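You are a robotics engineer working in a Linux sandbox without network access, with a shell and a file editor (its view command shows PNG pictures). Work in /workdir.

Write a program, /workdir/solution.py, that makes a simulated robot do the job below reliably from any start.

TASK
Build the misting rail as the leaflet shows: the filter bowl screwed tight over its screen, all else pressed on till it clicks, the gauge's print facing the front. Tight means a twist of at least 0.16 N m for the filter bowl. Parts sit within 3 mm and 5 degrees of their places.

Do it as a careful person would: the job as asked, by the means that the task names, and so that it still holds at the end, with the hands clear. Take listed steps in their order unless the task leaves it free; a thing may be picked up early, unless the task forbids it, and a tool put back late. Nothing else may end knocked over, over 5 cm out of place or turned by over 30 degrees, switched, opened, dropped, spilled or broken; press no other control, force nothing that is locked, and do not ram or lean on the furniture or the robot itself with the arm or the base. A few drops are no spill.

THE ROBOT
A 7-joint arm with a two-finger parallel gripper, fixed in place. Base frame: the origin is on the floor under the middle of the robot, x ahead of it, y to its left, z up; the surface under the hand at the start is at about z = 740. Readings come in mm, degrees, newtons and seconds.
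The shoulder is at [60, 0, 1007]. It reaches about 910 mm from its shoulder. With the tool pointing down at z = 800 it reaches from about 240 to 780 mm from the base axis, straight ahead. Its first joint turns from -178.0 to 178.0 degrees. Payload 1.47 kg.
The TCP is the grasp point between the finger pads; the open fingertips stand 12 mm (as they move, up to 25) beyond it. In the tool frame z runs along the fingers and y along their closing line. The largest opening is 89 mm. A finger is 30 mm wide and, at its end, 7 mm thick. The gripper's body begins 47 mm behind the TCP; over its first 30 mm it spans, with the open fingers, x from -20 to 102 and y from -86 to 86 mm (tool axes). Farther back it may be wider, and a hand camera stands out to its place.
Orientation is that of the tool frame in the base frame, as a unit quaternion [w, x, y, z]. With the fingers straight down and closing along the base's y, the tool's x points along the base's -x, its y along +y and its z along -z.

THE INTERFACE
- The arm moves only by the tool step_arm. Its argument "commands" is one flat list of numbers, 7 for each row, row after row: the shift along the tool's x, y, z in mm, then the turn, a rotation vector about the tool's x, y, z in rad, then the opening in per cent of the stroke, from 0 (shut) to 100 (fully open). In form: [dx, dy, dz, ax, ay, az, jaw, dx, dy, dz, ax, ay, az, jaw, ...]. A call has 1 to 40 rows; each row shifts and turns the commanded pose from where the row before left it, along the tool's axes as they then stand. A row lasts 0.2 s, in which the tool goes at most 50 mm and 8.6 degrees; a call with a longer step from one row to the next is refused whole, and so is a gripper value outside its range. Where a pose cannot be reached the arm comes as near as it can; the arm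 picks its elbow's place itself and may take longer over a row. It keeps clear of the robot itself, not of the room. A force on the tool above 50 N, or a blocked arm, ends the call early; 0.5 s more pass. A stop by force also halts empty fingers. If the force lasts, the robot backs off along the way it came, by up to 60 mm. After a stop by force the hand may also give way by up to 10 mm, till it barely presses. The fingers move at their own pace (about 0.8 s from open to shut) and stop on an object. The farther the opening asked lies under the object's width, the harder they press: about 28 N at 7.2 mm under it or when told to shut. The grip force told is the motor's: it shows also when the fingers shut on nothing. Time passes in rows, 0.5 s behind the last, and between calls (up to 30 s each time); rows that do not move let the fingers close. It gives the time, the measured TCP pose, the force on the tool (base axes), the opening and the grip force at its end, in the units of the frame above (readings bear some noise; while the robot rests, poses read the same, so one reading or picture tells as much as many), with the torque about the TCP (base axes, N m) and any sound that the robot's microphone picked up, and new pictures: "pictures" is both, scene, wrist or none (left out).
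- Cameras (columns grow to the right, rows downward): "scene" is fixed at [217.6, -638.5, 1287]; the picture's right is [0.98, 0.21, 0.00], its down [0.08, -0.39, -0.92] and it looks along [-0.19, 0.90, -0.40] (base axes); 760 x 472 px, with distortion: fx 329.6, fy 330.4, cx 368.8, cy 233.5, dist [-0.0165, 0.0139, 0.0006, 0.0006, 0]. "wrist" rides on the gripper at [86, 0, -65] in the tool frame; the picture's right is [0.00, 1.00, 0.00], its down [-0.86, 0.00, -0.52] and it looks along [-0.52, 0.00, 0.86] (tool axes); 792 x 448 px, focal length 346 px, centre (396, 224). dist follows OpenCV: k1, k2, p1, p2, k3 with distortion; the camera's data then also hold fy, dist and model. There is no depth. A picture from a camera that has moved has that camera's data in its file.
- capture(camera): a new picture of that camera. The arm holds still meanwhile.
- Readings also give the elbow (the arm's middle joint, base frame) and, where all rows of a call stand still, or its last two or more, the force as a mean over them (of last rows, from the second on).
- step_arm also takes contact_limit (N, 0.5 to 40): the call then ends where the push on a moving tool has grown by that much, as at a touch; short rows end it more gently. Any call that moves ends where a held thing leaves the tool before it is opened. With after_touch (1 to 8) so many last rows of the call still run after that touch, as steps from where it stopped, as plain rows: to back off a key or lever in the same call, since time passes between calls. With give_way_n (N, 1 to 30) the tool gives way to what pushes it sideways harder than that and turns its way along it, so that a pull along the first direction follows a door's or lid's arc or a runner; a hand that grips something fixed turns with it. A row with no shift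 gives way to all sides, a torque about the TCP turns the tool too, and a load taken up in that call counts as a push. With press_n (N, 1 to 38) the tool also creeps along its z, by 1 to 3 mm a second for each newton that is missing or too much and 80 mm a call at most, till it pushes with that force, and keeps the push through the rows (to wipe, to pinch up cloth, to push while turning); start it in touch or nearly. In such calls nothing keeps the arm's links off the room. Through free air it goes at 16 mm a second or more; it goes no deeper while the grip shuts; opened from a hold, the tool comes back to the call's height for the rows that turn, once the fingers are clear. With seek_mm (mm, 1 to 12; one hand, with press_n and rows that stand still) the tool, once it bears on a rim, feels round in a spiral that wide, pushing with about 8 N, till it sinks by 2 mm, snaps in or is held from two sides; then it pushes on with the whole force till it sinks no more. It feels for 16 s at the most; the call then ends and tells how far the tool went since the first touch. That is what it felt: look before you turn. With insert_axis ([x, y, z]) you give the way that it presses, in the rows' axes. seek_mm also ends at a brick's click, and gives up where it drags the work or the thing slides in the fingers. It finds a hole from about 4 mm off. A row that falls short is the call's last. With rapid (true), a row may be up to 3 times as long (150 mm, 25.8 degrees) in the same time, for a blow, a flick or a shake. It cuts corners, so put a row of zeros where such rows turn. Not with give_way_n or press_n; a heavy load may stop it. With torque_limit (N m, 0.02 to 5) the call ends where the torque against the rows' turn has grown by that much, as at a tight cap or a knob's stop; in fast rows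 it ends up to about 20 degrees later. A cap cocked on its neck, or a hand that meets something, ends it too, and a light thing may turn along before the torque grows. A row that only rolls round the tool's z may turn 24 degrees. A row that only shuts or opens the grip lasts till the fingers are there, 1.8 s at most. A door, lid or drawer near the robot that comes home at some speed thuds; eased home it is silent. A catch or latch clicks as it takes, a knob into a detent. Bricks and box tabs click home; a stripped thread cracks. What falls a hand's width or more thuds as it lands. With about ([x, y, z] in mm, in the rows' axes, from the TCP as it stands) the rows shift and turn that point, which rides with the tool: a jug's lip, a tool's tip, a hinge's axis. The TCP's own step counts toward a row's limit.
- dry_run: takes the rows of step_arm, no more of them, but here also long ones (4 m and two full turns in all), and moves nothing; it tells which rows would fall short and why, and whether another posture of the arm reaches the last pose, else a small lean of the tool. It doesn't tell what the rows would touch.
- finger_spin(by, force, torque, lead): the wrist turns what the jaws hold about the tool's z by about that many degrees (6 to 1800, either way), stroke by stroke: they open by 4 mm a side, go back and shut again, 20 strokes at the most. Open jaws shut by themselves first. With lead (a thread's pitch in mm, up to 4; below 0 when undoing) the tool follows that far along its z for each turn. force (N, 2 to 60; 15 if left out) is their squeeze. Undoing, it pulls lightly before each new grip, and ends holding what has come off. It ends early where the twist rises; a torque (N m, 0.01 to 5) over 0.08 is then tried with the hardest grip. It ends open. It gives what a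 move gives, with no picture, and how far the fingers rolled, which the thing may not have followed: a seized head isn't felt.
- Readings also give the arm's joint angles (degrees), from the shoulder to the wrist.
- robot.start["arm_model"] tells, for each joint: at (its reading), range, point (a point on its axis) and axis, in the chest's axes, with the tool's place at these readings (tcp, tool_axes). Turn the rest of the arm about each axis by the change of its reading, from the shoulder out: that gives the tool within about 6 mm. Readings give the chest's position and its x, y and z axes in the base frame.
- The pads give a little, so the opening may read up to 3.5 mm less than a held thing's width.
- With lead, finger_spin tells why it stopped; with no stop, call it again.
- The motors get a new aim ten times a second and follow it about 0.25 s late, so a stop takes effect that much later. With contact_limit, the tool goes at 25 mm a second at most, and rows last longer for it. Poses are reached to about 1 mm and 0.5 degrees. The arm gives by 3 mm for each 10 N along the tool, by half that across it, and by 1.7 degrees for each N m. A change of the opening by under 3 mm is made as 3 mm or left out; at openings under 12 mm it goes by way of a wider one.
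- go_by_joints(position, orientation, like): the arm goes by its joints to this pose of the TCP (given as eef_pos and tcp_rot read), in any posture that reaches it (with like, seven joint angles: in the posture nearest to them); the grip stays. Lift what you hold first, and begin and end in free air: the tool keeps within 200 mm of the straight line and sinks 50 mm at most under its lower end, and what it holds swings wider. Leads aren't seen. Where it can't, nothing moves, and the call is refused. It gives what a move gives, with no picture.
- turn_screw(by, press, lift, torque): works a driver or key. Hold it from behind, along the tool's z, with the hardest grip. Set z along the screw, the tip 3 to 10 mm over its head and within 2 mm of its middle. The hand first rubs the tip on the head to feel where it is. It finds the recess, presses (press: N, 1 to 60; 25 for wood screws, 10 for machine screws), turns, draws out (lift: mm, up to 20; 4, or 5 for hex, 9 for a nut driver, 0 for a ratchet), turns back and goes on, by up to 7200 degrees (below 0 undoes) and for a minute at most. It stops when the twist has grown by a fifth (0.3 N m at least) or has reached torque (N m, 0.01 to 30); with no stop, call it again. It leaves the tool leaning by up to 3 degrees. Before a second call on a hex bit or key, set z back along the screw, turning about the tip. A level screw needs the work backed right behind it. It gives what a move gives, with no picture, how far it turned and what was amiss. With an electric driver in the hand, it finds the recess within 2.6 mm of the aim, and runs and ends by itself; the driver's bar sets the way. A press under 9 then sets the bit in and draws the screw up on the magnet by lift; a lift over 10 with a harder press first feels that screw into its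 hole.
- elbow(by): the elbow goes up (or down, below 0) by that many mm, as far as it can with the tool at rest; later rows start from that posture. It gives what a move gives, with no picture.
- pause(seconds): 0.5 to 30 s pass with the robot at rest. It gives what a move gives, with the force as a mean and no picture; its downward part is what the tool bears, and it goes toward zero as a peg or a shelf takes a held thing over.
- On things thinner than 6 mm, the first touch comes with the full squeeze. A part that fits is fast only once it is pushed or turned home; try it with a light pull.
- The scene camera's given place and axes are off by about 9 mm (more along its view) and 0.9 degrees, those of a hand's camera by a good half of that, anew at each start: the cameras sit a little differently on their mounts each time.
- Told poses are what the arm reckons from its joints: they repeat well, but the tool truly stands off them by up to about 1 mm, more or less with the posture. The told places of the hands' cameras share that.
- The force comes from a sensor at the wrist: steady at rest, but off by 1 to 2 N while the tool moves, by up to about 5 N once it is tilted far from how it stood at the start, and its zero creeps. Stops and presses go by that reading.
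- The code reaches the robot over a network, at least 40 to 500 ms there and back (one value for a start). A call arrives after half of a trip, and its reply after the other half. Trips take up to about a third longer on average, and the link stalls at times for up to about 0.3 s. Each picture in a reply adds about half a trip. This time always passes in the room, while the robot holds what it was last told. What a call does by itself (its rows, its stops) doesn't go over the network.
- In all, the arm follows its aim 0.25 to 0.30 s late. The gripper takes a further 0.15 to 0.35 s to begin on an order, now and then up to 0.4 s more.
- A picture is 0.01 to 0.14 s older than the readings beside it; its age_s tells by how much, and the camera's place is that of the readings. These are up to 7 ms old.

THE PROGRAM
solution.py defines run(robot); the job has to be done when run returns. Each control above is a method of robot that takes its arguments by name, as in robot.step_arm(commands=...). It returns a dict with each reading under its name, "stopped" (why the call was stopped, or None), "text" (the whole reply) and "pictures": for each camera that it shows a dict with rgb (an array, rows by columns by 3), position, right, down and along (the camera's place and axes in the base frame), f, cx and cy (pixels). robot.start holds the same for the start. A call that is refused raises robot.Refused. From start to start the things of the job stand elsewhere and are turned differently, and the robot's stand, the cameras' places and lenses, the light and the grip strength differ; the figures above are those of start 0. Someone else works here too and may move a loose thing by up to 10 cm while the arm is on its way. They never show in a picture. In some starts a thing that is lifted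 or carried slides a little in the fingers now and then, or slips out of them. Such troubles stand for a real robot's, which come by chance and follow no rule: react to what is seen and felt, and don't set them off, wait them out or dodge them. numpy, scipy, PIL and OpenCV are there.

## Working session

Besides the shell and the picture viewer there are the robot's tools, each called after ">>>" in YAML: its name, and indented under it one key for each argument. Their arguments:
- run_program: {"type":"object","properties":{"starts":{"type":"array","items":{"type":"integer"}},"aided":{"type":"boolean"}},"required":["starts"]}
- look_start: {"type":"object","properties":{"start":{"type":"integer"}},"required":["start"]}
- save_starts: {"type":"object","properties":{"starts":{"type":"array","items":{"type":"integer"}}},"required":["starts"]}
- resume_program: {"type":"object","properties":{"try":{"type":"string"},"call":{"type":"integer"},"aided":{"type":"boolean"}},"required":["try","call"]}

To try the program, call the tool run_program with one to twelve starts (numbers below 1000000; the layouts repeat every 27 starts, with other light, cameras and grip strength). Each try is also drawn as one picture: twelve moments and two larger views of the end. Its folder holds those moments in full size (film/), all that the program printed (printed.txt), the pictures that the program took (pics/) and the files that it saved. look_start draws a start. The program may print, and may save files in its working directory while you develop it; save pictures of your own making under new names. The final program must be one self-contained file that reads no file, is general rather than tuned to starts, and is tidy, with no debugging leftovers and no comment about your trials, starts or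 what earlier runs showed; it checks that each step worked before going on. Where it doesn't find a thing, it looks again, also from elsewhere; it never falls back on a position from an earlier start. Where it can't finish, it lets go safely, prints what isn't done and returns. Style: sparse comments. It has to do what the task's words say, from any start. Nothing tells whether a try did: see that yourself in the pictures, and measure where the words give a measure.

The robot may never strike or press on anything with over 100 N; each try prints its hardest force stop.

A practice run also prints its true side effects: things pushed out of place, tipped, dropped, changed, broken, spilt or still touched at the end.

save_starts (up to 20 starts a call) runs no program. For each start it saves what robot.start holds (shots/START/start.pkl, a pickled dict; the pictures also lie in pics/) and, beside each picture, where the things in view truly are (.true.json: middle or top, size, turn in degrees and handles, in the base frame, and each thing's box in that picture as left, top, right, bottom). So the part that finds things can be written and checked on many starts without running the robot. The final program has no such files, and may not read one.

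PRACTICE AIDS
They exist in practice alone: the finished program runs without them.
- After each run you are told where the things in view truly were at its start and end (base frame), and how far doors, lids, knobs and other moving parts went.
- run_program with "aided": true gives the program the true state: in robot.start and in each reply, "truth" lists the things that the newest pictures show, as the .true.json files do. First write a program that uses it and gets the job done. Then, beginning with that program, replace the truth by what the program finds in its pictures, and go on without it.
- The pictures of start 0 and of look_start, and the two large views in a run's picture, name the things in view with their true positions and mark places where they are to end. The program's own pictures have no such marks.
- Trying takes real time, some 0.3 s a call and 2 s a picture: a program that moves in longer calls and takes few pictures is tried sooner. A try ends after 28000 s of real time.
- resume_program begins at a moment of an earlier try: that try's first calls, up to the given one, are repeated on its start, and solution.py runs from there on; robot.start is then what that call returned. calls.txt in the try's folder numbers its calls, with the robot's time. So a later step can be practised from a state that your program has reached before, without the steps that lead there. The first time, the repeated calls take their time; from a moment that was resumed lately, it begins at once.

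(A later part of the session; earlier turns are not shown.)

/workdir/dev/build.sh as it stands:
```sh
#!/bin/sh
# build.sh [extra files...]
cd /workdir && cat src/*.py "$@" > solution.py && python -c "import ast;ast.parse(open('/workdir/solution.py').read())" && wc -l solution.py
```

```bash
cd /workdir && cat src/6_bench.py; cat dev/debug.py dev/x2.py dev/t3.py
```

```text
# The leaflet's steps: the part, its station, and its height over the manifold.
STEPS = (('filter screen', 0, 8), ('filter bowl', 0, 1), ('valve wheel', 1, 0), ('pressure gauge', 2, 0),
         ('short riser', 4, 0), ('short riser', 5, 0), ('long riser', 3, 0), ('long riser', 6, 0),
         ('orange nozzle', 4, 55), ('orange nozzle', 5, 55), ('blue nozzle', 3, 95), ('blue nozzle', 6, 95))

# What it costs a plan to move another part out of the way, and to set a part down for a new grip.
MOVABLE, REGRIP = 25.0, 3.0


class Bench:
    """What is known of the things on the bench, and the plans that follow from it."""

    def __init__(self, kin):
        self.kin = kin
        self.leaflets, self.rail, self.strip, self.clutter = [], None, None, None
        self.loose, self.doubted, self.done = [], [], 0
        self.spots, self.border = np.zeros((0, 3)), None

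    def seat(self, step):
        kind, station, height = STEPS[step]
        return Part(kind, self.rail.stations[station].foot + height * UP, self.rail.rot)

    def fitted(self):
        return [self.seat(step) for step in range(self.done)]

    def top(self, station):
        """The uppermost thing at a station."""
        return [self.rail.stations[station],
                *(self.seat(step) for step in range(self.done) if STEPS[step][1] == station)][-1]

    def mark(self, station):
        """What to look for at a station."""
        top = self.top(station)
        if 'riser' not in top.kind:
            return top
        tip = f'{top.kind} tip'
        return Part(tip, top.foot + (top.shape.length - SHAPES[tip].length) * UP, top.rot)

    def fixed(self):
        rail = self.rail.solids + self.fitted() if self.rail else []
        return self.leaflets + rail + ([self.strip] if self.strip else [])

    def solids(self, but=None):
        return self.fixed() + [p for p in self.loose if p is not but] + ([self.clutter] if self.clutter else [])

    def obstacles(self, but=None, loose=np.inf):
        return ([(solid, np.inf) for solid in self.fixed()] + [(self.clutter, 12.0)]
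                + [(part, loose) for part in self.loose if part is not but])

    def missing(self):
        kinds = [kind for kind, _, _ in STEPS[self.done:]]
        return [kind for kind in dict.fromkeys(kinds) if kinds.count(kind) > sum(p.kind == kind for p in self.loose)]

    def doubt(self, part):
        """What speaks against a find: it was in vain before, was there all along, or lies far from the kit."""
        doubt = 0.06 * sum(p.kind == part.kind and norm(p.middle - part.middle) < 15 for p in self.doubted)
        if self.clutter:
            doubt += 0.08 * (self.clutter.distance(part.middle) < 2) + max(-self.inland(part.middle) - 120, 0) / 1000
        return doubt

    def adopt(self, views, centre, radius, unusual):
        """Takes the missing parts that the views show into the list of loose ones."""
        blocks = self.leaflets + [self.rail.plate, self.rail.body, self.rail.inlet]
        found, strip = find_parts(views, self.missing(), centre, radius, blocks, self.loose + self.fitted(), unusual)
        self.strip = strip or self.strip
        for merit, part in sorted(((merit - self.doubt(part), part) for merit, part in found), key=lambda f: -f[0]):
            spheres = part_spheres(part)
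            apart = clearance(spheres[None, :, :3], spheres[:, 3], self.loose)[0] > -5
            if merit > 0.41 and apart and part.kind in self.missing():
                self.loose.append(part)

    def chart(self, views):
        """Notes the clutter, and the bare spots among the kit's things where a part may be set down."""
        self.clutter = Clutter(views, self.fixed() + self.loose)
        corners = [self.rail.plate.corners()] + [p.middle + 25 * heading(np.arange(0.0, 360, 45)) for p in self.loose]
        corners += [self.strip.corners()] if self.strip else []
        self.border = ConvexHull(np.vstack(corners)[:, :2]).equations
        ground = Ground(views, BENCH, self.leaflets)
        bare = (ground.merged('plain') > 0.45) & (ground.count > 0)
        for thing in self.loose + [self.rail.plate]:
            bare |= thing.distance(ground.points) < 25
        points = ground.points[::4, ::4][ndimage.distance_transform_edt(bare)[::4, ::4] * ground.CELL > 30]
        self.spots = points[self.inland(points) > 12]

    def inland(self, points):
        """How far the points lie inside the area that the kit covers."""
        return -(points[..., :2] @ self.border[:, :2].T + self.border[:, 2]).max(-1)

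    def free_spots(self, part, keep_off=()):
        """A few roomy spots in easy reach, the best first."""
        spots, radius = self.spots, self.kin.radius(self.spots)
        room = np.min([solid.distance(spots + height * UP) for solid in [*self.solids(part), *keep_off]
                       for height in (5, 60)], 0)
        merit = (np.minimum(room, 75) + np.minimum(self.inland(spots), 40) / 2 - norm(spots - part.foot) / 40
                 - np.maximum(np.abs(radius - 500) - 90, 0) / 3)
        chosen = []
        for i in np.argsort(-merit):
            if room[i] > 32 and len(chosen) < 6 and all(norm(spots[i] - spot) > 50 for spot in chosen):
                chosen.append(spots[i])
        return chosen

    def plan(self, part, seat=None, keep_off=()):
        """How to take a part to its seat, or without one just out of the way.

        Gives the hold, its roll and posture at the part, and where to set the part down for another grip.
        """
        ways = holds(part.kind)
        firmness = np.array([hold.cost for hold in ways])

        def costs(pose):
            return grasp_costs(self.kin, pose, ways, self.obstacles(part))[0]

        source, above = grasp_costs(self.kin, part, ways, self.obstacles(part, MOVABLE))
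        source += firmness[:, None]
        ending = np.where([hold.skew for hold in ways], np.inf, 0.0)[:, None]
        best, stops, there = (np.full_like(source, np.inf), None), [], np.zeros((0, len(ways)))
        if seat:
            ending = costs(seat) + np.array([fitting_cost(hold) for hold in ways])[:, None]
            best = source + (ending if 'gauge' in part.kind else ending.min(1, keepdims=True)), None
        axes = [UP] + ([] if part.axis[2] > 0.9 else list(heading(np.arange(0.0, 360.0, 45.0))))
        for spot in self.free_spots(part, keep_off):
            if best[0].min() < source.min() + (10 if best[1] else 7):
                break
            stops += [resting(part.kind, spot, axis) for axis in axes]
            there = np.vstack([there] + [costs(stop).min(1) for stop in stops[len(there):]])
            again = REGRIP + there + firmness
            onward = (again + ending.min(1)).min(1)
            for _ in range(2):
                onward = np.minimum(onward, (again[:, None] + there + onward[:, None]).min((1, 2)))
            best = min([best] + [(source + (cost + rest)[:, None], stop) for stop, cost, rest in zip(stops, there, onward)],
                       key=lambda plan: plan[0].min())
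        total, stop = best
        if np.isinf(total.min()):
            raise Trouble(f'there is no way to take the {part.kind}')
        way, roll = np.unravel_index(total.argmin(), total.shape)
        return ways[way], ROLLS[roll], above[way, roll], stop

    def plan_slide(self, reach):
        """The shift that brings the filter head within reach, and the space that the manifold sweeps."""
        rail, line = self.rail, np.arange(-160.0, 161.0, 5.0)
        shifts = np.stack([*np.meshgrid(line, line), np.zeros((len(line),) * 2)], -1).reshape(-1, 3)
        shifts = shifts[self.kin.radius(rail.stations[0].foot + shifts) < reach]
        edge = [(x, y, -30) for x in np.linspace(-167, 177, 24) for y in (-40, 40)]
        edge += [(x, y, -30) for x in (-167, 177) for y in (-20, 0, 20)] + [(-183, 0, -18)]
        edge = rail.origin + np.array(edge) @ rail.rot.T
        swept = (edge + shifts[:, None, None] * np.linspace(0.2, 1, 7)[:, None, None]).reshape(len(shifts), -1, 3)
        cost = norm(shifts) / 15 + np.maximum(self.kin.radius(rail.stations[-1].foot + shifts) - reach, 0) / 15
        cost += np.maximum(-self.inland(edge + shifts[:, None]).min(1) - 10, 0) / 3
        for solid in self.leaflets + [self.clutter] + ([self.strip] if self.strip else []):
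            gap = solid.distance(swept).min(1)
            cost += np.where(gap > min(8, solid.distance(edge).min()), np.maximum(20 - gap, 0) / 5, 60)
        gaps = [part.distance(swept).min(1) for part in self.loose]
        cost += sum(6.0 * (gap < 22) for gap in gaps)
        if cost.min() >= 60:
            raise Trouble('the manifold cannot be drawn nearer')
        best = cost.argmin()
        shift = shifts[best] @ rail.rot
        area = Block(rail.origin, rail.rot, rail.plate.low + np.minimum(shift, 0), rail.plate.high + np.maximum(shift, 0))
        return shifts[best], [part for part, gap in zip(self.loose, gaps) if gap[best] < 22], area


import pickle as _pk, time as _tm, traceback as _tb
np.set_printoptions(precision=1, suppress=True, linewidth=200)
_LOG, _J = [], []
_F = open('log.txt', 'w')
def _say(*a): print(f"[{_J[0].arm.clock:.0f}]", *a, flush=True, file=_F)
import builtins as _bi
def print(*a, **k):
    _bi.print(*a, **k)
    if 'file' not in k: _bi.print('>>>', *a, file=_F, flush=True)
def _fmt(x):
    if isinstance(x, Part): return f"{x.kind}@{x.foot.round(1)}" + ('' if x.axis[2] > .9999 else f"/{x.axis.round(2).tolist()}")
    if isinstance(x, Hold): return f"hold({'skew ' if x.skew else ''}{x.lean:.0f},w{x.width:.0f},c{x.cost:.1f})"
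    if isinstance(x, (tuple, list)): return '(' + ' '.join(_fmt(y) for y in x) + ')'
    if isinstance(x, np.ndarray): return str(x.round(1)) if x.ndim == 1 and len(x) < 4 else '.'
    if isinstance(x, (float, np.floating)): return f"{x:.2f}"
    return str(x) if isinstance(x, (int, str, bool, np.bool_)) or x is None else '.'
_note = Arm.note
def _n(self, reply):
    self.clock = reply['clock']
    if _J and (reply.get('heard') or (reply.get('stopped') and 'changed by as much' not in reply['stopped'])): _say('   !', reply.get('heard'), reply.get('stopped'))
    if _J and self.held and reply['gripper_width'] < self.held_width - 6:
        _say('  LOST', self.held.kind, 'from', self.pos, 'at', np.array(reply['eef_pos']), [f.name for f in _tb.extract_stack()[-8:-1]], reply['text'][-300:].replace('\n', ' | '))
    return _note(self, reply)
Arm.note = _n
_rest = Arm.rest
def _r(self, rows=2, **o):
    reply = _rest(self, rows, **o)
    if o.get('pictures'):
        e = {k: v for k, v in reply.items() if k != 'text'}; e['pictures'] = {'wrist': dict(reply['pictures']['wrist'])}
        e['pictures']['wrist']['rgb'] = cv2.imencode('.png', reply['pictures']['wrist']['rgb'])[1]
        h = self.held; b = _J[0].bench
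        e['dev'] = dict(held=h and (h.kind, h.foot, h.rot), mount=self.camera.mount.copy(), bench=self.camera.bench, done=b.done, rail=b.rail and b.rail.pose,
                        loose=[(p.kind, p.foot, p.rot) for p in b.loose], who=[f.name for f in _tb.extract_stack()[-7:-1]])
        _LOG.append(e); self.npic = len(_LOG) - 1
        if h and reply.get('truth'):
            w = h.carried(self.pos, self.rot); T = reply['truth']; T = T['things'] if isinstance(T, dict) else T
            T = [t for t in T if t['name'] == h.kind]
            if T:
                t = min(T, key=lambda t: norm(np.array(t['centre']) - w.middle)); d = np.array(t['centre']) - w.middle
                _say(f"  TRUTH #{self.npic} {h.kind} d(tool) {d @ self.rot} dz {d[2]:.1f} tilt {t['tilt']} (thought {np.degrees(np.arccos(np.clip(w.axis[2], -1, 1))):.0f}) lean {Hold(h, 0).lean:.0f}")
    return reply
Arm.rest = _r
def _trace(cls, name, args=True, after=None):
    f = getattr(cls, name) if cls else globals()[name]
    def g(*a, **k):
        t = _tm.process_time(); r = f(*a, **k); t = _tm.process_time() - t
        _say(name, _fmt(a[1:] if cls else a) if args else '', '->', _fmt(r), after(*a) if after else '', f"{t:.0f}s" if t > 2 else ''); return r
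    setattr(cls, name, g) if cls else globals().__setitem__(name, g)
_trace(Job, 'survey', after=lambda j: f"rail {j.bench.rail.pose} mount {j.arm.camera.mount} lf {len(j.bench.leaflets)//2} spots {len(j.bench.spots)} missing {j.bench.missing()}")
_trace(Bench, 'plan'); _trace(Bench, 'plan_slide'); _trace(Job, 'locate_rail', after=lambda j: j.bench.rail.pose)
_trace(Bench, 'adopt', False, after=lambda b, *a: b.missing())
_trace(None, 'sight', False, after=lambda *a: f"#{_J[0].arm.npic}")
_sh = sight_held
def sight_held(view, held):
    r = _sh(view, held)
    _say(f"  held #{_J[0].arm.npic} m{rate([view], r.carried(view.tool_pos, view.tool_rot)):.2f} dmid(tool) {r.middle - held.middle} tip {Hold(r, 0).lean - Hold(held, 0).lean:.1f}"); return r
_rd = read_dial
def read_dial(views, g):
    r = _rd(views, g); _say(f"  dial {bearing(r.rot[:, 0]):.1f} (was {bearing(g.rot[:, 0]):.1f})"); return r
_trace(Job, 'sight_support', False); _trace(Job, 'press_on_top', False); _trace(Job, 'screw_tight', False, after=lambda j, *a: j.arm.pos[2] - LIFT)
_trace(Job, 'set_down', False, after=lambda j, *a: _fmt(j.bench.loose[-1]))
_shut = Arm.shut
def _s(self): _shut(self); _say('  shut', self.opening)
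Arm.shut = _s
_feel = Arm.feel
def _f(self, pos, *a, **k):
    r = _feel(self, pos, *a, **k)
    if r or norm(self.pos - pos) > 1.5 or self.held: _say('  feel', r, 'left', self.pos - pos, 'F', self.force)
    return r
Arm.feel = _f
_bear = Arm.bear
def _b(self, force, zero, *a):
    p, t = self.pos, self.clock; _bear(self, force, zero, *a)
    _say(f'  bear {force}: moved', self.pos - p, 'F', self.force - zero, f'{self.clock - t:.0f}s')
Arm.bear = _b
_trace(Job, 'caught', False, after=lambda j, *a: f"z {j.arm.held.carried(j.arm.pos, j.arm.rot).foot[2]:.1f}"); _trace(Job, 'put_back')
_seat = Job.seat_held
def _sd(self, seat, *a):
    r = _seat(self, seat, *a); self.aimed = seat; return r
Job.seat_held = _sd
_lg = Job.let_go
def _l(self, zero):
    a = self.arm; _bear(a, .5, zero)
    if getattr(self, 'aimed', None) and a.held:
        d = a.held.carried(a.pos, a.rot).foot - self.aimed.foot; lv = np.cross(a.rot[:, 1], UP)
        _say(f"  LANDED {a.held.kind} lean {Hold(a.held, 0).lean:.0f} err x {d @ lv:.1f} y {d @ a.rot[:, 1]:.1f} z {d[2]:.1f}"); self.aimed = None
    _lg(self, zero)
Job.let_go = _l
_call = Arm.call
def _c(self, control, **a):
    z = self.pos[2]; r = _call(self, control, **a)
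    if control == 'finger_spin': _say('  spin', a, f'z {z:.1f} -> {self.pos[2]:.1f}', r['text'][:230].replace('\n', ' | '))
    return r
Arm.call = _c
_ph = Job.press_home
def _p(self, zero, force, depth):
    _say(f'  press from depth allowance {depth:.1f}'); return _ph(self, zero, force, depth)
Job.press_home = _p
_gl = Arm.glide
def _g(self, pos, rot=None, stride=15.0):
    return _gl(self, pos, rot, stride)
Arm.glide = _g
_init = Job.__init__
class _R:
    def __init__(s, robot): s._r = robot; s.n = 0
    def __getattr__(s, name):
        f = getattr(s._r, name)
        if name in ('start', 'Refused'): return f
        def g(**k):
            s.n += 1
            if s.n > 2500: raise KeyboardInterrupt
            try: return f(**k)
            except s._r.Refused as e:
                _say('  refusal', name, str(e)[:300], _J[0].arm.joints, np.array(k.get('like', 0))); raise
        return g
def _i(self, robot): _init(self, _R(robot)); _J[:] = [self]; _LOG.clear()
Job.__init__ = _i
_run = run
def run(robot):
    try: _run(robot)
    except BaseException: print(_tb.format_exc())
    finally:
        _pk.dump(_LOG, open('L.pkl', 'wb')); _say('END done', _J[0].bench.done, 'cpu', round(_tm.process_time()))


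_DROP = [None]
_rise = Job.rise
def _dr(self):
    a = self.arm
    if a.held and _DROP[0] is not None:
        rng, _DROP[0] = _DROP[0], None
        a.glide(a.pos + rng.uniform(18, 45) * UP, stride=8)
        kick = rng.normal(0, 5, 2)
        a.jaw = 100 * (a.opening + 5) / STROKE
        kind, a.held = a.held.kind, None
        a.robot.step_arm(commands=[0, 0, 0, 0, 0, 0, a.jaw] * 2 + [*(np.r_[kick, 8] @ a.rot), 0, 0, 0, a.jaw] * 2); a.rest(6)
        raise Trouble(f'dropped the {kind}', a.pos)
    _rise(self)
Job.rise = _dr
def _build(self):
    b = self.bench; self.survey(); rng = np.random.default_rng(int(abs(b.rail.pose[0]) * 100))
    todo = [p for p in b.loose if 'riser' in p.kind] + [p for p in b.loose if 'riser' not in p.kind]
    for p in todo:
        if p not in b.loose: continue
        _DROP[0] = rng; self.setbacks = 0
        with self.attempt(): self.take(p)
        if _DROP[0] is not None: _DROP[0] = None; print('no drop', p.kind); continue
        before, n0, ok = list(b.loose), len(_LOG), False
        for k in range(3):
            with self.attempt(): self.back_off()
            with self.attempt():
                if self.arm.held: self.put_back()
                keep = b.loose[:]; miss = b.missing
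                b.missing = lambda: [] if any(q.kind == p.kind and q not in before for q in b.loose) else [p.kind]
                try:
                    self.search(p.kind)
                finally: b.missing = miss
                q = [q for q in b.loose if q.kind == p.kind and q not in before]
                if not q: raise Trouble('not found')
                _say('FOUND', _fmt(q[0]))
                self.move_aside(q[0], ()); ok = True
            if ok: break
            self.setbacks += 1
        T = [(t['centre'], t.get('tilt'), t['yaw']) for e in _LOG[n0:n0 + 3] for t in e.get('truth', []) if t['name'] == p.kind and all(norm(np.array(t['centre']) - o.middle) > 8 for o in before)]
        _say('RESULT', p.kind, 'OK' if ok else 'FAIL', k, f'#{n0}', 'from', p.middle.round(), 'truth', T[:1])
Job.build = _build
exec(open('/workdir/dev/env.py').read())
KINDS=[k for k in SHAPES if SHAPES[k].grip]
def load2(s):
    L=pickle.load(open(f'/workdir/runs/017_start{s}/L.pkl','rb')); cam=Camera(); V=[View(o,cam) for o in L]; cam.balance(V[:13]); 
    T={}
    for o in L:
        for t in o['truth']: T[t['name']]=t
    return V,T
if __name__=='__main__':
  for s in map(int,sys.argv[1:]):
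    t0=time.time(); V,T=load2(s); lf=find_leaflets(V[:13]); t1=time.time()
    rail=find_rail(V[:13],lf); t2=time.time(); tr=trail(s%27)
    t=T['misting rail leaflet']; R=turn(t['yaw']*UP); o=np.array([*t['centre'][:2],740.])-96*R[:,1]
    print("==",s,end="")
    if rail is None: continue
    rail=align_rail(V[13:],rail,rail.stations,14,True); t3=time.time()

    F,strip=find_parts(V,KINDS,rail.origin,750,lf+[rail.plate,rail.body,rail.inlet]); t4=time.time()
    TP=[tpart(t) for t in TR[s%27] if t['name'] in SHAPES]; used=set(); out=[]
    for m,p in F:
        if m<.36: continue
        k=[i for i,q in enumerate(TP) if q.kind==p.kind and norm(q.middle-p.middle)<8]
        if k and k[0] in used: continue
        if k: used.add(k[0]); q=TP[k[0]]; out.append(f"{p.kind[:9]} {m:.2f} e{norm(q.middle-p.middle):.1f}/{np.degrees(np.arccos(np.clip(q.axis@p.axis,-1,1))):.0f}")
        elif not any(norm(TP[i].foot-p.foot)<25 or norm(TP[i].middle-p.middle)<25 for i in used): out.append(f"FALSE {p.kind} {m:.2f} {p.middle.round()}")
    print("  "," | ".join(o for i,o in enumerate(out) if i>8 or "FALSE" in o or "bo" in o),'MISSING',[q.kind for i,q in enumerate(TP) if i not in used],np.diff([t0,t1,t2,t3,t4]).round(1))
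```

```bash
cd /workdir && cat src/7_job.py
```

```text
TIGHT, PITCH = 0.22, 2.0
SECTORS = ((-10, 110), (-25, 125))
# Where to feel for a pin: across the fingers' closing line, and along it.
PROBES = np.array([(0, 0), (2.5, 0), (-2.5, 0), (0, 2.2), (0, -2.2), (5, 0), (-5, 0),
                   (2.5, 2.2), (-2.5, -2.2), (2.5, -2.2), (-2.5, 2.2), (7.5, 0), (-7.5, 0)])


class Job:
    def __init__(self, robot):
        self.arm = Arm(robot)
        self.kin = self.arm.kin
        self.bench = Bench(self.kin)
        self.last_seen, self.rail_in_doubt, self.setbacks = None, False, 0

    # Looking

    def sweep(self, first, last):
        """Pictures of a sector of the bench, from above and then looking outwards."""
        stops = [(yaw, 490, 1190, 31) for yaw in np.arange(first, last + 1, 30.0)]
        stops += [(yaw, 560, 1250, 56) for yaw in np.arange(last - 8, first - 1, -16.0)]
        views = []
        for yaw, radius, height, lean in stops:
            rot = tool_frame(yaw, lean)
            pos = [*self.kin.shoulder[:2], height] + radius * heading(yaw) - rot @ CAMERA_AT
            with contextlib.suppress(Trouble):
                self.arm.travel(self.kin.solve(pos[None], rot[None])[0][0], self.bench.solids())
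                views.append(self.arm.look())
        return views

    def look_at(self, targets, distance, solids):
        """A picture of each target, steeply from above and each from another side."""
        views = []
        for target in targets:
            joints, cost, rots, sights = self.arm.viewpoints(target, distance, solids)
            cost = cost + 20 * np.maximum(sights[:, 2] + 0.85, 0) + norm(joints - self.arm.joints) / 300
            cost += sum(2 * np.maximum(rots[:, :, 1] @ view.tool_rot[:, 1] + 0.3, 0) for view in views)
            for goal in joints[cost.argsort()[:4]]:
                with contextlib.suppress(Trouble):
                    self.arm.travel(goal, solids)
                    views.append(self.arm.look())
                    break
        return views

    def survey(self):
        arm, bench, views = self.arm, self.bench, []
        low_things = Block(np.zeros(3), np.eye(3), (-2000, -2000, 0), (2000, 2000, BENCH + 125))
        arm.open(STROKE)
        for sector in SECTORS:
            views += self.sweep(*sector)
            arm.camera.balance(views)
            bench.leaflets = find_leaflets(views)
            rough = find_rail(views, bench.leaflets)
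            if rough:
                close = self.look_at([rough.stations[i].foot for i in (1, 4, 2)], 260, bench.leaflets + [low_things])
                bench.rail = align_rail(close, rough, rough.stations, 14, calibrate=True) if close else None
            if bench.rail:
                break
        else:
            raise Trouble('the manifold was not found')
        bench.leaflets = find_leaflets(views) or bench.leaflets
        bench.adopt(views + close, bench.rail.origin, 750, unusual=False)
        bench.chart(views + close)
        close += self.look_at([bench.rail.stations[i].foot for i in (5, 0, 3)], 165, bench.solids())
        bench.rail = align_rail(close, bench.rail, bench.rail.stations, 5, calibrate=True) or bench.rail
        if bench.missing():
            views += close + self.sweep(*SECTORS[1])
            bench.adopt(views, bench.rail.origin, 750, unusual=False)
            bench.chart(views)

    def locate_rail(self):
        bench = self.bench
        marks = [bench.mark(station) for station in range(len(STATIONS))]
        for distance, reach in ((200, 10), (300, 20)):
            views = self.look_at([marks[1].middle, marks[4].middle], distance, bench.solids())
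            rail = align_rail(views, bench.rail, marks, reach) if views else None
            if rail:
                bench.rail, self.rail_in_doubt = rail, False
                return
        raise Trouble('the manifold is not where it was')

    def search(self, kind):
        """Looks for a part that is lost, first near where it was last and then everywhere."""
        bench = self.bench
        for sector in (None, *SECTORS):
            if kind not in bench.missing():
                break
            self.make_room(STROKE)
            if sector:
                bench.adopt(self.sweep(*sector), bench.rail.origin, 900, unusual=True)
            elif self.last_seen is not None:
                spot = np.array([*self.last_seen[:2], BENCH])
                high = Block(spot, np.eye(3), (-160, -160, 0), (160, 160, 125))
                bench.adopt(self.look_at([spot] * 3, 330, bench.solids() + [high]), spot, 260, unusual=True)

    def find(self, kind):
        """The loose part of this kind that is easiest to take."""
        bench = self.bench
        self.search(kind)
        parts = [part for part in bench.loose if part.kind == kind]
        if not parts:
            raise Trouble(f'the {kind} was not found')
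        ways = holds(kind)
        return min(parts, key=lambda part: grasp_costs(self.kin, part, ways, bench.obstacles(part))[0].min())

    def replace(self, part, seen):
        self.bench.loose[self.bench.loose.index(part)] = seen
        return seen

    def lose(self, part):
        self.bench.loose.remove(part)
        self.bench.doubted.append(part)
        raise Trouble(f'the {part.kind} is not where it was seen', part.middle)

    def inspect_gauge(self, gauge):
        views = self.look_at([gauge.middle] * 2, 170, self.bench.solids())
        merit, seen = best_rest(views, [gauge], 12, self.bench.fixed())
        if merit < 0.28:
            self.lose(gauge)
        return self.replace(gauge, read_dial(views, seen))

    # Handling

    def make_room(self, opening):
        """Sets the fingers' opening where they touch nothing in doing so."""
        arm = self.arm
        swept = np.vstack([hand_spheres(width) for width in np.linspace(arm.opening, opening, 4)])
        if abs(opening - arm.opening) > 1.5 and self.kin.gaps(arm.joints[None], swept, self.bench.solids())[0] < 4:
            self.rise()
        arm.open(opening)

    def approach(self, above, opening):
        self.make_room(opening)
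        self.arm.travel(above, self.bench.solids())

    def lower(self, pos, rot, slack):
        """Goes down onto a grasp; tells whether it got there."""
        arm = self.arm
        arm.home_in(pos + 0.7 * LIFT * way_out(rot), rot)
        if arm.feel(pos):
            arm.glide(arm.pos + way_out(rot))
        return norm(arm.pos - pos) < slack

    def rise(self):
        self.arm.glide(self.arm.pos + LIFT * (UP if self.arm.held else way_out(self.arm.rot)), stride=8)

    def take(self, part, seat=None, keep_off=()):
        """Picks a part up; gives its hold, and where to set it down if it cannot go to its seat yet."""
        arm, bench = self.arm, self.bench
        if seat and part.kind == 'pressure gauge' and part.axis[2] > 0.9:
            part = self.inspect_gauge(part)
        for _ in range(5):
            hold, roll, above, stop = bench.plan(part, seat, keep_off)
            blockers = [other for other in bench.loose if other is not part
                        and np.isinf(grasp_costs(self.kin, part, [hold], [(other, np.inf)], roll[None])[0].min())]
            if blockers:
                self.move_aside(blockers[0], [self.corridor(part, above), *keep_off])
                continue
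            self.approach(above, hold.width + SPARE)
            merit, seen = sight(arm.look(), part, 14, bench.fixed())
            if merit < 0.28:
                self.lose(part)
            near = norm(seen.middle - part.middle) < 5 and norm(turn_between(seen.rot, part.rot)) < 10
            part = self.replace(part, seen)
            if near:
                break
        else:
            raise Trouble(f'no grasp of the {part.kind} was found')
        if not self.lower(*hold.tool_pose(part, roll), slack=3):
            self.lose(part)
        arm.shut()
        narrowest = min(hold.width, part.shape.grip[0], part.shape.length) if hold.skew else hold.width
        if not narrowest - 4 < arm.opening < hold.width + 3:
            arm.open(hold.width + SPARE)
            self.lose(part)
        bench.loose.remove(part)
        held = part.within(arm.pos, arm.rot)
        if not hold.skew:
            held = held.nudged([0, -held.middle[1], 0], np.degrees(np.cross(held.axis, held.axis * [1, 0, 1])))
        arm.held, arm.held_width = held, narrowest
        self.rise()
        return Hold(Part(part.kind, hold.part.foot, hold.part.rot @ roll.T), hold.width), stop

    def corridor(self, part, joints):
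        """The space between a part and the wrist that reaches for it."""
        wrist = self.kin.forward(joints[None])[2][0, 5] - part.middle
        return Block(part.middle, turn(bearing(wrist) * UP), (-50, -90, -100), (norm(wrist[:2]) + 80, 90, 200))

    def move_aside(self, part, keep_off):
        self.set_down(*self.take(part, None, keep_off))

    def carry(self, hold, goal, rolls=ROLLS):
        """Brings the held part above a goal; gives the goal as rolled to suit the hand."""
        cost, above = grasp_costs(self.kin, goal, [hold], self.bench.obstacles(), rolls)
        cost = cost[0] + norm(above[0] - self.arm.joints) / 300
        if not np.isfinite(cost.min()):
            raise Trouble(f'the {goal.kind} cannot be brought to its place')
        self.arm.travel(above[0, cost.argmin()], self.bench.solids())
        return Part(goal.kind, goal.foot, goal.rot @ rolls[cost.argmin()])

    def check_held(self):
        view = self.arm.look()
        self.arm.held = sight_held(view, self.arm.held)
        return view

    def aim(self, goal, height):
        """Puts the held part right over the goal."""
        rot = goal.rot @ self.arm.held.rot.T
        self.arm.home_in(goal.foot + height * UP - rot @ self.arm.held.foot, rot)

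    def let_go(self, zero):
        self.arm.bear(0.5, zero)
        self.arm.open(self.arm.opening + SPARE)
        self.rise()

    def set_down(self, hold, stop):
        arm = self.arm
        stop = self.carry(hold, stop)
        if not hold.skew:
            self.check_held()
        self.aim(stop, 15)
        zero = arm.force
        arm.feel(arm.pos - 24 * UP, limit=3)
        self.bench.loose.append(resting(stop.kind, arm.held.carried(arm.pos, arm.rot).middle, stop.axis))
        self.let_go(zero)

    def put_back(self):
        """Sets down a part that is still held after a setback, from a little above if the fingers are in the way."""
        arm, bench = self.arm, self.bench
        hold, part = Hold(arm.held, arm.held_width), arm.held.carried(arm.pos, arm.rot)
        axes = (UP, *heading(np.arange(0.0, 360.0, 45.0)))
        for drop in (0, 4, 10, 20):
            stops = [resting(part.kind, spot, axis, BENCH + drop) for spot in bench.free_spots(part) for axis in axes]
            costs = [grasp_costs(self.kin, stop, [hold], bench.obstacles())[0].min() + 4 * (stop.axis[2] < 0.5)
                     for stop in stops]
            if np.isfinite(min(costs, default=np.inf)):
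                return self.set_down(hold, stops[np.argmin(costs)])
        raise Trouble(f'there is nowhere to set the {part.kind} down')

    # Fitting

    def side_views(self, view, thing):
        """Places near the tool's own from which the held part hides least of a thing, the best first."""
        arm = self.arm
        shifts = np.arange(-40.0, 41.0, 10.0)[:, None] * np.cross(arm.rot[:, 1], UP)
        joints, cost = self.kin.solve(arm.pos + shifts, np.tile(arm.rot, (len(shifts), 1, 1)), arm.joints)
        free = np.isfinite(cost) & (self.kin.gaps(joints, arm.spheres(), self.bench.solids()) > 4)
        held = [arm.held.carried(arm.pos, arm.rot)]
        return [arm.pos + shift for shift in sorted(
            shifts[free | (norm(shifts) == 0)],
            key=lambda shift: norm(shift) / 200 - outline(view, thing.nudged(-shift), held)[2])]

    def sight_support(self, station):
        """Where the thing that takes the held part stands, against where it was expected."""
        arm, support, offsets = self.arm, self.bench.mark(station), []
        view = self.check_held()
        for pos in self.side_views(view, support)[:3]:
            if norm(pos - arm.pos) > 3:
                arm.glide(pos)
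                view = self.check_held()
            screens = [arm.held.carried(view.tool_pos, view.tool_rot)]
            merit, shift = match(view, support, 6, screens)
            if merit and merit > 0.3:
                offset = settle([view], slid(view, support, shift), screens, (3, 2, 1.5)).foot - support.foot
                # A large offset counts only once a second view bears it out.
                if any(norm(offset - other) < 1.5 for other in [0.0, *offsets]):
                    return offset, view
                offsets.append(offset)
        if not offsets and self.setbacks < 2:
            raise Trouble('the place on the manifold cannot be seen')
        return np.zeros(3), view

    def height_over(self, seat):
        return self.arm.held.carried(self.arm.pos, self.arm.rot).foot[2] - seat.foot[2]

    def caught(self, zero):
        """Whether the held part is on a pin, which keeps it from going to either side."""
        self.arm.bear(0, zero)
        return all(self.arm.hemmed_in(side * self.arm.rot[:, 1], zero) for side in (1, -1))

    def probe(self, seat, clear, place):
        """Lowers the held part a little beside its seat; gives the force at rest and the height where it stops."""
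        arm, closing = self.arm, self.arm.rot[:, 1]
        self.aim(seat.nudged(place @ np.array([np.cross(closing, UP), closing])), clear)
        zero = arm.force
        arm.feel(arm.pos - (clear + 6) * UP, limit=3)
        arm.bear(5, zero, lambda: self.height_over(seat) < -7)
        return zero, self.height_over(seat)

    def seat_held(self, seat, clear):
        """Lowers the held part onto its pin, feeling round for it if need be; gives the force at rest."""
        heights = []
        for place in PROBES:
            zero, height = self.probe(seat, clear, place)
            if height < -7:
                break
            heights.append(height)
            if -3 < height < max(4.5, max(heights) - 2.5) or self.caught(zero):
                return zero
            self.arm.glide(self.arm.pos + (clear - height) * UP)
            # Where the part went plainly deeper than here, it was on the pin.
            if min(heights) < height - 2.5:
                return self.probe(seat, clear, PROBES[np.argmin(heights)])[0]
        raise Trouble(f'the {seat.kind} does not go onto its place')

    def press_home(self, zero, force, depth):
        """Presses till a click, by that depth at most; tells whether there was one."""
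        arm = self.arm
        clicks, lowest = arm.clicks, arm.pos[2] - depth
        arm.bear(force, zero, lambda: arm.clicks > clicks or arm.pos[2] < lowest)
        return arm.clicks > clicks

    def press_on_top(self, part):
        """Presses a part home with the shut fingers."""
        arm, tips = self.arm, []
        for lean in (0, 15, -15, 30, -30):
            rot = turn([0.0, 180.0 - lean, 0.0])
            foot = [0, 0, fingertip(0)] + rot @ [-7.5 * np.sign(lean), 0, -part.shape.length]
            tips.append(Hold(Part(part.kind, foot, rot), 0.0))
        cost, above = grasp_costs(self.kin, part, tips, self.bench.obstacles(part))
        cost += [[abs(hold.lean) / 5] for hold in tips] + norm(above - arm.joints) / 300
        way, roll = np.unravel_index(cost.argmin(), cost.shape)
        if np.isinf(cost.min()):
            return False
        pos, rot = tips[way].tool_pose(part, ROLLS[roll])
        self.approach(above[way, roll], 0.0)
        arm.home_in(pos + 12 * UP, rot)
        zero, clicks = arm.force, arm.clicks
        if arm.feel(pos - 6 * UP):
            self.press_home(zero, 36, 10)
            arm.nudge(15 * UP)
        self.rise()
        return arm.clicks > clicks

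    def spin(self, **how):
        reply = self.arm.call('finger_spin', force=15, **how)
        self.arm.jaw = 100 * self.arm.opening / STROKE
        return str(reply['stopped'])

    def screw_tight(self, seat, zero):
        """Screws the bowl down from where it rests on its thread; tells whether it is tight and home."""
        arm = self.arm
        off_centre, arm.held = norm((arm.pos - seat.foot)[:2]), None
        if off_centre > 2.5 or norm(arm.rot[:2, 2]) > 0.04:
            arm.bear(0.5, zero)
            arm.open(arm.opening + 2 * SPARE)
            arm.home_in(seat.foot + 46 * UP, tool_frame(bearing(arm.rot[:, 0])))
        start = arm.pos[2]
        tight = any('torque asked' in self.spin(by=700, torque=TIGHT, lead=PITCH) for _ in range(4))
        sunk = start - arm.pos[2]
        if tight and sunk < PITCH:
            # Tight so soon means a crossed thread.
            tight = False
            self.spin(by=-360 * (max(sunk, 0) / PITCH + 0.5), lead=-PITCH)
        arm.open(seat.shape.grip[0] + SPARE)
        self.rise()
        return tight

    def fit(self, hold):
        arm, bench = self.arm, self.bench
        kind, station, _ = STEPS[bench.done]
        seat, support = bench.seat(bench.done), bench.top(station)
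        clear = support.foot[2] + support.shape.length - seat.foot[2] + 5
        raised = max(clear + 12 - LIFT, 0) * UP
        keyed = kind == 'pressure gauge'
        seat = self.carry(hold, seat.nudged(raised), ROLLS[:1] if keyed else ROLLS).nudged(-raised)
        self.rail_in_doubt = True
        offset, view = self.sight_support(station)
        if keyed:
            # Where glare hides the print, the reading from the bench stands.
            with contextlib.suppress(Trouble):
                pose = view.tool_pos, view.tool_rot
                arm.held = read_dial([view], arm.held.carried(*pose)).within(*pose)
        seat, clicks = seat.nudged(offset), arm.clicks
        zero = self.seat_held(seat, clear)
        if kind == 'filter bowl':
            home = self.screw_tight(seat, zero)
        elif kind == 'filter screen':
            self.press_home(zero, 9, self.height_over(seat) + 4)
            home = self.height_over(seat) < 7
            self.let_go(zero)
        else:
            home = arm.clicks > clicks or self.press_home(zero, 30, max(self.height_over(seat), 2) + 4)
            self.let_go(zero)
        bench.loose.append(seat)
        if not home and ('filter' in kind or not self.press_on_top(seat)):
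            raise Trouble(f'the {kind} did not go home')
        bench.loose.remove(seat)
        self.rail_in_doubt = False
        bench.done += 1

    def draw_rail_nearer(self):
        """Slides the manifold till the hand can stand straight over the filter head."""
        arm, bench = self.arm, self.bench
        reach = self.kin.reach_down(RAIL_TOP + 110)
        if self.kin.radius(bench.rail.stations[0].foot) < reach - 3:
            return
        shift, blockers, area = bench.plan_slide(reach - 12)
        for part in blockers:
            self.move_aside(part, [area])
        rail, width = bench.rail, 42.0
        hand, options = hand_spheres(width + 2 * SPARE, width), []
        others = [solid for solid in bench.solids() if solid not in rail.solids]
        for along, way, lean in itertools.product(range(-100, 121, 20), (0, 180), (0, -15, 15, -30, 30)):
            rot = tool_frame(rail.pose[2] + way, lean)
            pos = rail.origin + along * rail.rot[:, 0] - (23 - 0.25 * abs(lean)) * UP - fingertip(width) * rot[:, 2]
            poses = np.array([pos + LIFT * UP, pos, pos + shift / 2, pos + shift, pos + shift + LIFT * UP])
            joints, cost = self.kin.solve(poses, np.tile(rot, (len(poses), 1, 1)))
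            gap = clearance(*self.kin.spheres(joints, hand), others).min()
            options.append((cost.max() + abs(along) / 10 + abs(lean) / 15 + crowding(gap - 4, np.inf), joints[0], pos, rot))
        cost, above, pos, rot = min(options, key=lambda option: option[0])
        if np.isinf(cost):
            raise Trouble('the manifold cannot be gripped')
        self.approach(above, width + 2 * SPARE)
        zero = arm.force
        if not self.lower(pos, rot, slack=4):
            raise Trouble('the fingers did not get round the manifold')
        arm.shut()
        start = arm.pos
        if abs(arm.opening - width) < 6:
            for _ in range(3):
                if norm((start + shift - arm.pos)[:2]) > 3:
                    arm.glide(arm.pos + (start + shift - arm.pos) * [1, 1, 0], stride=4)
                    arm.bear(0, zero)
            bench.rail = Rail(*(rail.pose + (arm.pos - start) * [1, 1, 0]))
        arm.open(width + 2 * SPARE)
        self.rise()
        self.locate_rail()
        if self.kin.radius(bench.rail.stations[0].foot) > reach - 3:
            raise Trouble('the filter head is still too far')

    def next_step(self):
        bench = self.bench
        if self.arm.held:
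            self.put_back()
        if self.rail_in_doubt:
            self.locate_rail()
        if bench.done == 0:
            self.draw_rail_nearer()
        for _ in range(6):
            hold, stop = self.take(self.find(STEPS[bench.done][0]), bench.seat(bench.done))
            if stop is None:
                return self.fit(hold)
            self.set_down(hold, stop)
        raise Trouble('no grip was found in which to fit the part')

    @contextlib.contextmanager
    def attempt(self):
        """Lets a step fail, noting why, and where a part went missing."""
        try:
            yield
        except Trouble as trouble:
            print(f'Setback: {trouble}.')
            self.last_seen = self.last_seen if trouble.place is None else trouble.place

    def back_off(self):
        arm = self.arm
        arm.rest()
        if arm.pos[2] < RAIL_TOP + 180:
            arm.feel(arm.pos + LIFT * (UP if arm.held else way_out(arm.rot)), limit=12)

    def withdraw(self):
        """Lets go of what may still be held, and takes the hand clear."""
        arm = self.arm
        with self.attempt():
            if arm.held:
                self.put_back()
        with self.attempt():
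            if arm.held:
                zero = arm.force
                arm.feel(np.array([*arm.pos[:2], BENCH]), limit=3, stride=12)
                self.let_go(zero)
        for goal in arm.raised(arm.joints)[::-1]:
            with contextlib.suppress(Trouble):
                return arm.travel(goal, self.bench.solids())

    def build(self):
        bench = self.bench
        with self.attempt():
            self.survey()
        while bench.clutter and bench.done < len(STEPS) and self.setbacks < 7:
            done = bench.done
            with self.attempt():
                self.next_step()
            self.setbacks = 0 if bench.done > done else self.setbacks + 1
            if self.setbacks:
                with self.attempt():
                    self.back_off()


def run(robot):
    job = Job(robot)
    job.build()
    job.withdraw()
    left = [kind for kind, _, _ in STEPS[job.bench.done:]]
    print('Not fitted: ' + ', '.join(left) if left else 'The misting rail is built.')
```

```bash
cd /workdir && mkdir -p bak && cp -r src bak/src_a && dev/build.sh dev/debug.py && ls runs | tail -5 && cat dev/env.py dev/sum.py dev/lv.py dev/t7.py
```

```text
2062 solution.py
030_start14
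030_start18
030_start26
030_start4
030_start8
import glob,pickle,sys,time
for f in sorted(glob.glob('/workdir/src/*.py')): exec(compile(open(f).read(),f,'exec'))
np.set_printoptions(precision=2,suppress=True,linewidth=200)
TR=pickle.load(open('/workdir/sv/truth.pkl','rb'))
def load(s,n=4):
    L=pickle.load(open(f'/workdir/sv/{s}.pkl','rb')); cam=Camera(); V=[View(o,cam) for o in L[:n]]; cam.balance(V); return V
def tpart(t):
    ax=UP if t.get('tilt',0)<45 else heading(t['yaw'])
    return resting(t['name'],np.array(t['centre']),ax,PEG_FOOT if 'riser' in t['name'] and t['centre'][2]>780 else BENCH)
def trail(s):
    m=[t for t in TR[s] if t['name']=='mist manifold'][0]; c=np.array(m['centre'])+3.2*heading(m['yaw']); return Rail(c[0],c[1],m['yaw'])
def crop(v,parts,centre=None,sz=100,sc=3,pts=None):
    c=v.project(parts[0].middle if centre is None else centre)
    M=np.array([[sc,0,sc*(sz/2-c[0])],[0,sc,sc*(sz/2-c[1])]])
    im=cv2.warpAffine((255*(v.rgb[...,::-1]/255.)**.8).astype(np.uint8),M,(int(sz*sc),int(sz*sc)),flags=cv2.INTER_CUBIC)
    P=[p.foot+outline(v,p)[0]@p.rot.T for p in parts]+([pts] if pts is not None else [])
    for X in P:
        for p in v.project(X)@M[:,:2].T+M[:,2]: cv2.circle(im,(int(p[0]*8),int(p[1]*8)),5,(0,255,0),-1,cv2.LINE_AA,3)
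    return im
def sheet(ims,cols,fn='/workdir/pics/m.png'):
    ims=list(ims)
    while len(ims)%cols: ims.append(0*ims[0])
    cv2.imwrite(fn,np.vstack([np.hstack(ims[i:i+cols]) for i in range(0,len(ims),cols)]))
def label(im,t): cv2.putText(im,t,(3,14),0,.45,(0,255,255),1); return im
import sys,re,glob
import numpy as np
for d in sorted(glob.glob(f'/workdir/runs/{sys.argv[1]}_start*'),key=lambda d:int(d.split('start')[1])):
    L=open(d+'/log.txt').read().splitlines(); print('==',d.split('/')[-1],L[-1], 'refusals',sum('refusal' in l for l in L),'setdowns',sum('set_down' in l[:20] for l in L))
    for i,l in enumerate(L):
        show='>>> S' in l or 'LOST' in l or 'press_on_top ' in l[:25] or 'Error' in l or ('caught' in l and 'False' in l) or 'plan_slide' in l or (' ! ' in l and 'snap None' not in l and 'torque asked' not in l and 'click None' not in l)
        m=re.search(r'TRUTH.*d\(tool\) \[(.*)\] dz .* tilt (\d+) \(thought (\d+)',l)
        if m and (np.linalg.norm(np.array(m[1].split(),float))>2.8 or abs(int(m[2])-int(m[3]))>3): show=True; l+=L[i+1][6:]
        m=re.search(r'held #.*dmid\(tool\) \[(.*)\] tip (.*)',l)
        if m and (np.linalg.norm(np.array(m[1].split(),float))>2.8 or abs(float(m[2]))>3): show=True
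        if show: print('  ',l[:int(sys.argv[2]) if len(sys.argv)>2 else 170])
exec(open('/workdir/dev/env.py').read())
def rundir(r): return sorted(glob.glob(f'/workdir/runs/*{r}'))[-1]
_C={}
def getview(r,i):
    d=rundir(r)
    if d not in _C: _C[d]=pickle.load(open(d+'/L.pkl','rb'))
    e=dict(_C[d][i]); w=dict(e['pictures']['wrist']); w['rgb']=cv2.imdecode(w['rgb'],1); e['pictures']={'wrist':w}
    cam=Camera(); cam.mount=e['dev']['mount'].copy(); cam.bench=e['dev']['bench']; v=View(e,cam); D=e['dev']
    v.held=D['held'] and Part(*D['held']); v.loose=[Part(*p) for p in D['loose']]; v.who=D['who']
    b=Bench(None); b.rail=None if D['rail'] is None else Rail(*D['rail']); b.done=D['done']; b.loose=v.loose; v.b=b
    return v
def overlay(v,sc=1.0):
    im=cv2.resize((255*(v.rgb[...,::-1]/255.)**.8).astype(np.uint8),None,fx=sc,fy=sc,interpolation=cv2.INTER_CUBIC)
    P=v.loose+([v.held.carried(v.tool_pos,v.tool_rot)] if v.held else [])+([v.b.top(i) for i in range(7)] if v.b.rail else [])
    for p in P:
        if (p.middle-v.pose()[0])@v.pose()[1][:,2]<30: continue
        for u in (v.project(p.foot+outline(v,p,(),6)[0]@p.rot.T)+.5)*sc-.5: cv2.circle(im,(int(u[0]*8),int(u[1]*8)),6,(0,255,0),-1,cv2.LINE_AA,3)
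    return im
if __name__=='__main__':
    r=sys.argv[1]; mode=sys.argv[2]; ims=[]
    for i in map(int,sys.argv[3:]):
        v=getview(r,i)
        ims.append(label(overlay(v,1.6)[:560,353:913].copy() if mode=='c' else overlay(v,.8),f"{i} {v.who[-2]}"))
    sheet(ims,min(len(ims),3))
exec(open('/workdir/dev/env.py').read())
st=pickle.load(open('/workdir/shots/0/start.pkl','rb')); kin=Kinematics(st)
class NoClutter:
    def __init__(s,L): s.L=L
    def distance(s,p): return np.min([b.distance(p) for b in s.L]+[np.full(p.shape[:-1],99.)],0)
def world(s):
    b=Bench(kin); b.rail=trail(s); cl=[]
    for t in TR[s]:
        if t['name'] in SHAPES:
            p=tpart(t)
            if 'gauge' in p.kind: p.rot=turn(t['yaw']*UP)
            b.loose.append(p)
        elif 'leaflet' in t['name']:
            R=turn(t['yaw']*UP); b.leaflets.append(Block(np.array([*t['centre'][:2],740.])-96*R[:,1],R@turn([-27.,0,0]),(-215,-8,0),(215,12,300)))
        elif 'strip' in t['name']: b.strip=Block(np.array([*t['centre'][:2],740.]),turn(t['yaw']*UP),(-92,-27,0),(92,27,27))
        elif 'manifold' not in t['name']: h=np.array(t['size'])/2; cl.append(Block(np.array(t['centre'],float),turn(t['yaw']*UP),-h,h))
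    if b.strip is None:
        R=[p.foot for p in b.loose if 'riser' in p.kind]; c=np.mean(R,0); d=max((a-c for a in R),key=norm)
        b.strip=Block(np.array([*c[:2],740.]),turn(bearing(d)*UP),(-92,-27,0),(92,27,27))
    b.clutter=NoClutter(cl)
    corners=[b.rail.plate.corners(),b.strip.corners()]+[p.middle+25*heading(np.arange(0.,360,45)) for p in b.loose]
    b.border=ConvexHull(np.vstack(corners)[:,:2]).equations
    g=np.array([[x,y,740.] for x in range(-500,900,12) for y in range(-500,900,12)]); b.spots=g[b.inland(g)>12]
    return b
def hname(h): return 'skew' if h.skew else str(int(round(h.lean)))
def play(s):
    b=world(s); out=[]; t0=time.time()
    def fetch(part,seat,keep=(),depth=0):
        txt=f"{part.kind[:6]}@{kin.radius(part.foot):.0f}"
        for k in range(8):
            try: h,roll,j,stop=b.plan(part,seat,keep)
            except Trouble as e: out.append(txt+' FAIL'); b.loose.remove(part); return
            bl=[o for o in b.loose if o is not part and np.isinf(grasp_costs(kin,part,[h],[(o,np.inf)],roll[None])[0].min())]
            if bl and depth<2:
                w=kin.forward(j[None])[2][0,5]-part.middle
                out.append('ASIDE'); fetch(bl[0],None,[Block(part.middle,turn(bearing(w)*UP),(-50,-90,-100),(norm(w[:2])+80,90,200)),*keep],depth+1); continue
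            b.loose.remove(part)
            txt+=' '+hname(h)+('' if stop is None else '>up' if stop.axis[2]>.5 else '>lie')
            if stop is None: break
            b.loose.append(stop); part=stop
            if seat is None: break
        else: txt+=' LOOP'; b.loose.remove(part)
        if not txt.endswith(' 0') or txt.count(' ')>2 or 'noz' in part.kind: out.append(txt)
    reach=kin.reach_down(RAIL_TOP+110)
    if kin.radius(b.rail.stations[0].foot)>=reach-3:
        try:
            shift,bl,area=b.plan_slide(reach-12); out.append(f"SLIDE {shift[:2]} {len(bl)}")
            for p in bl: fetch(p,None,[area])
            b.rail=Rail(*(b.rail.pose+shift))
        except Trouble as e: out.append('SLIDEFAIL')
    for i,(kind,_,_) in enumerate(STEPS):
        part=min((p for p in b.loose if p.kind==kind),key=lambda p:grasp_costs(kin,p,holds(kind),b.obstacles(p))[0].min())
        fetch(part,b.seat(i)); b.done+=1
    print(s,f'{time.time()-t0:.0f}s',' | '.join(out),flush=True)
if __name__=='__main__':
    for s in map(int,sys.argv[1:]): play(s)
```

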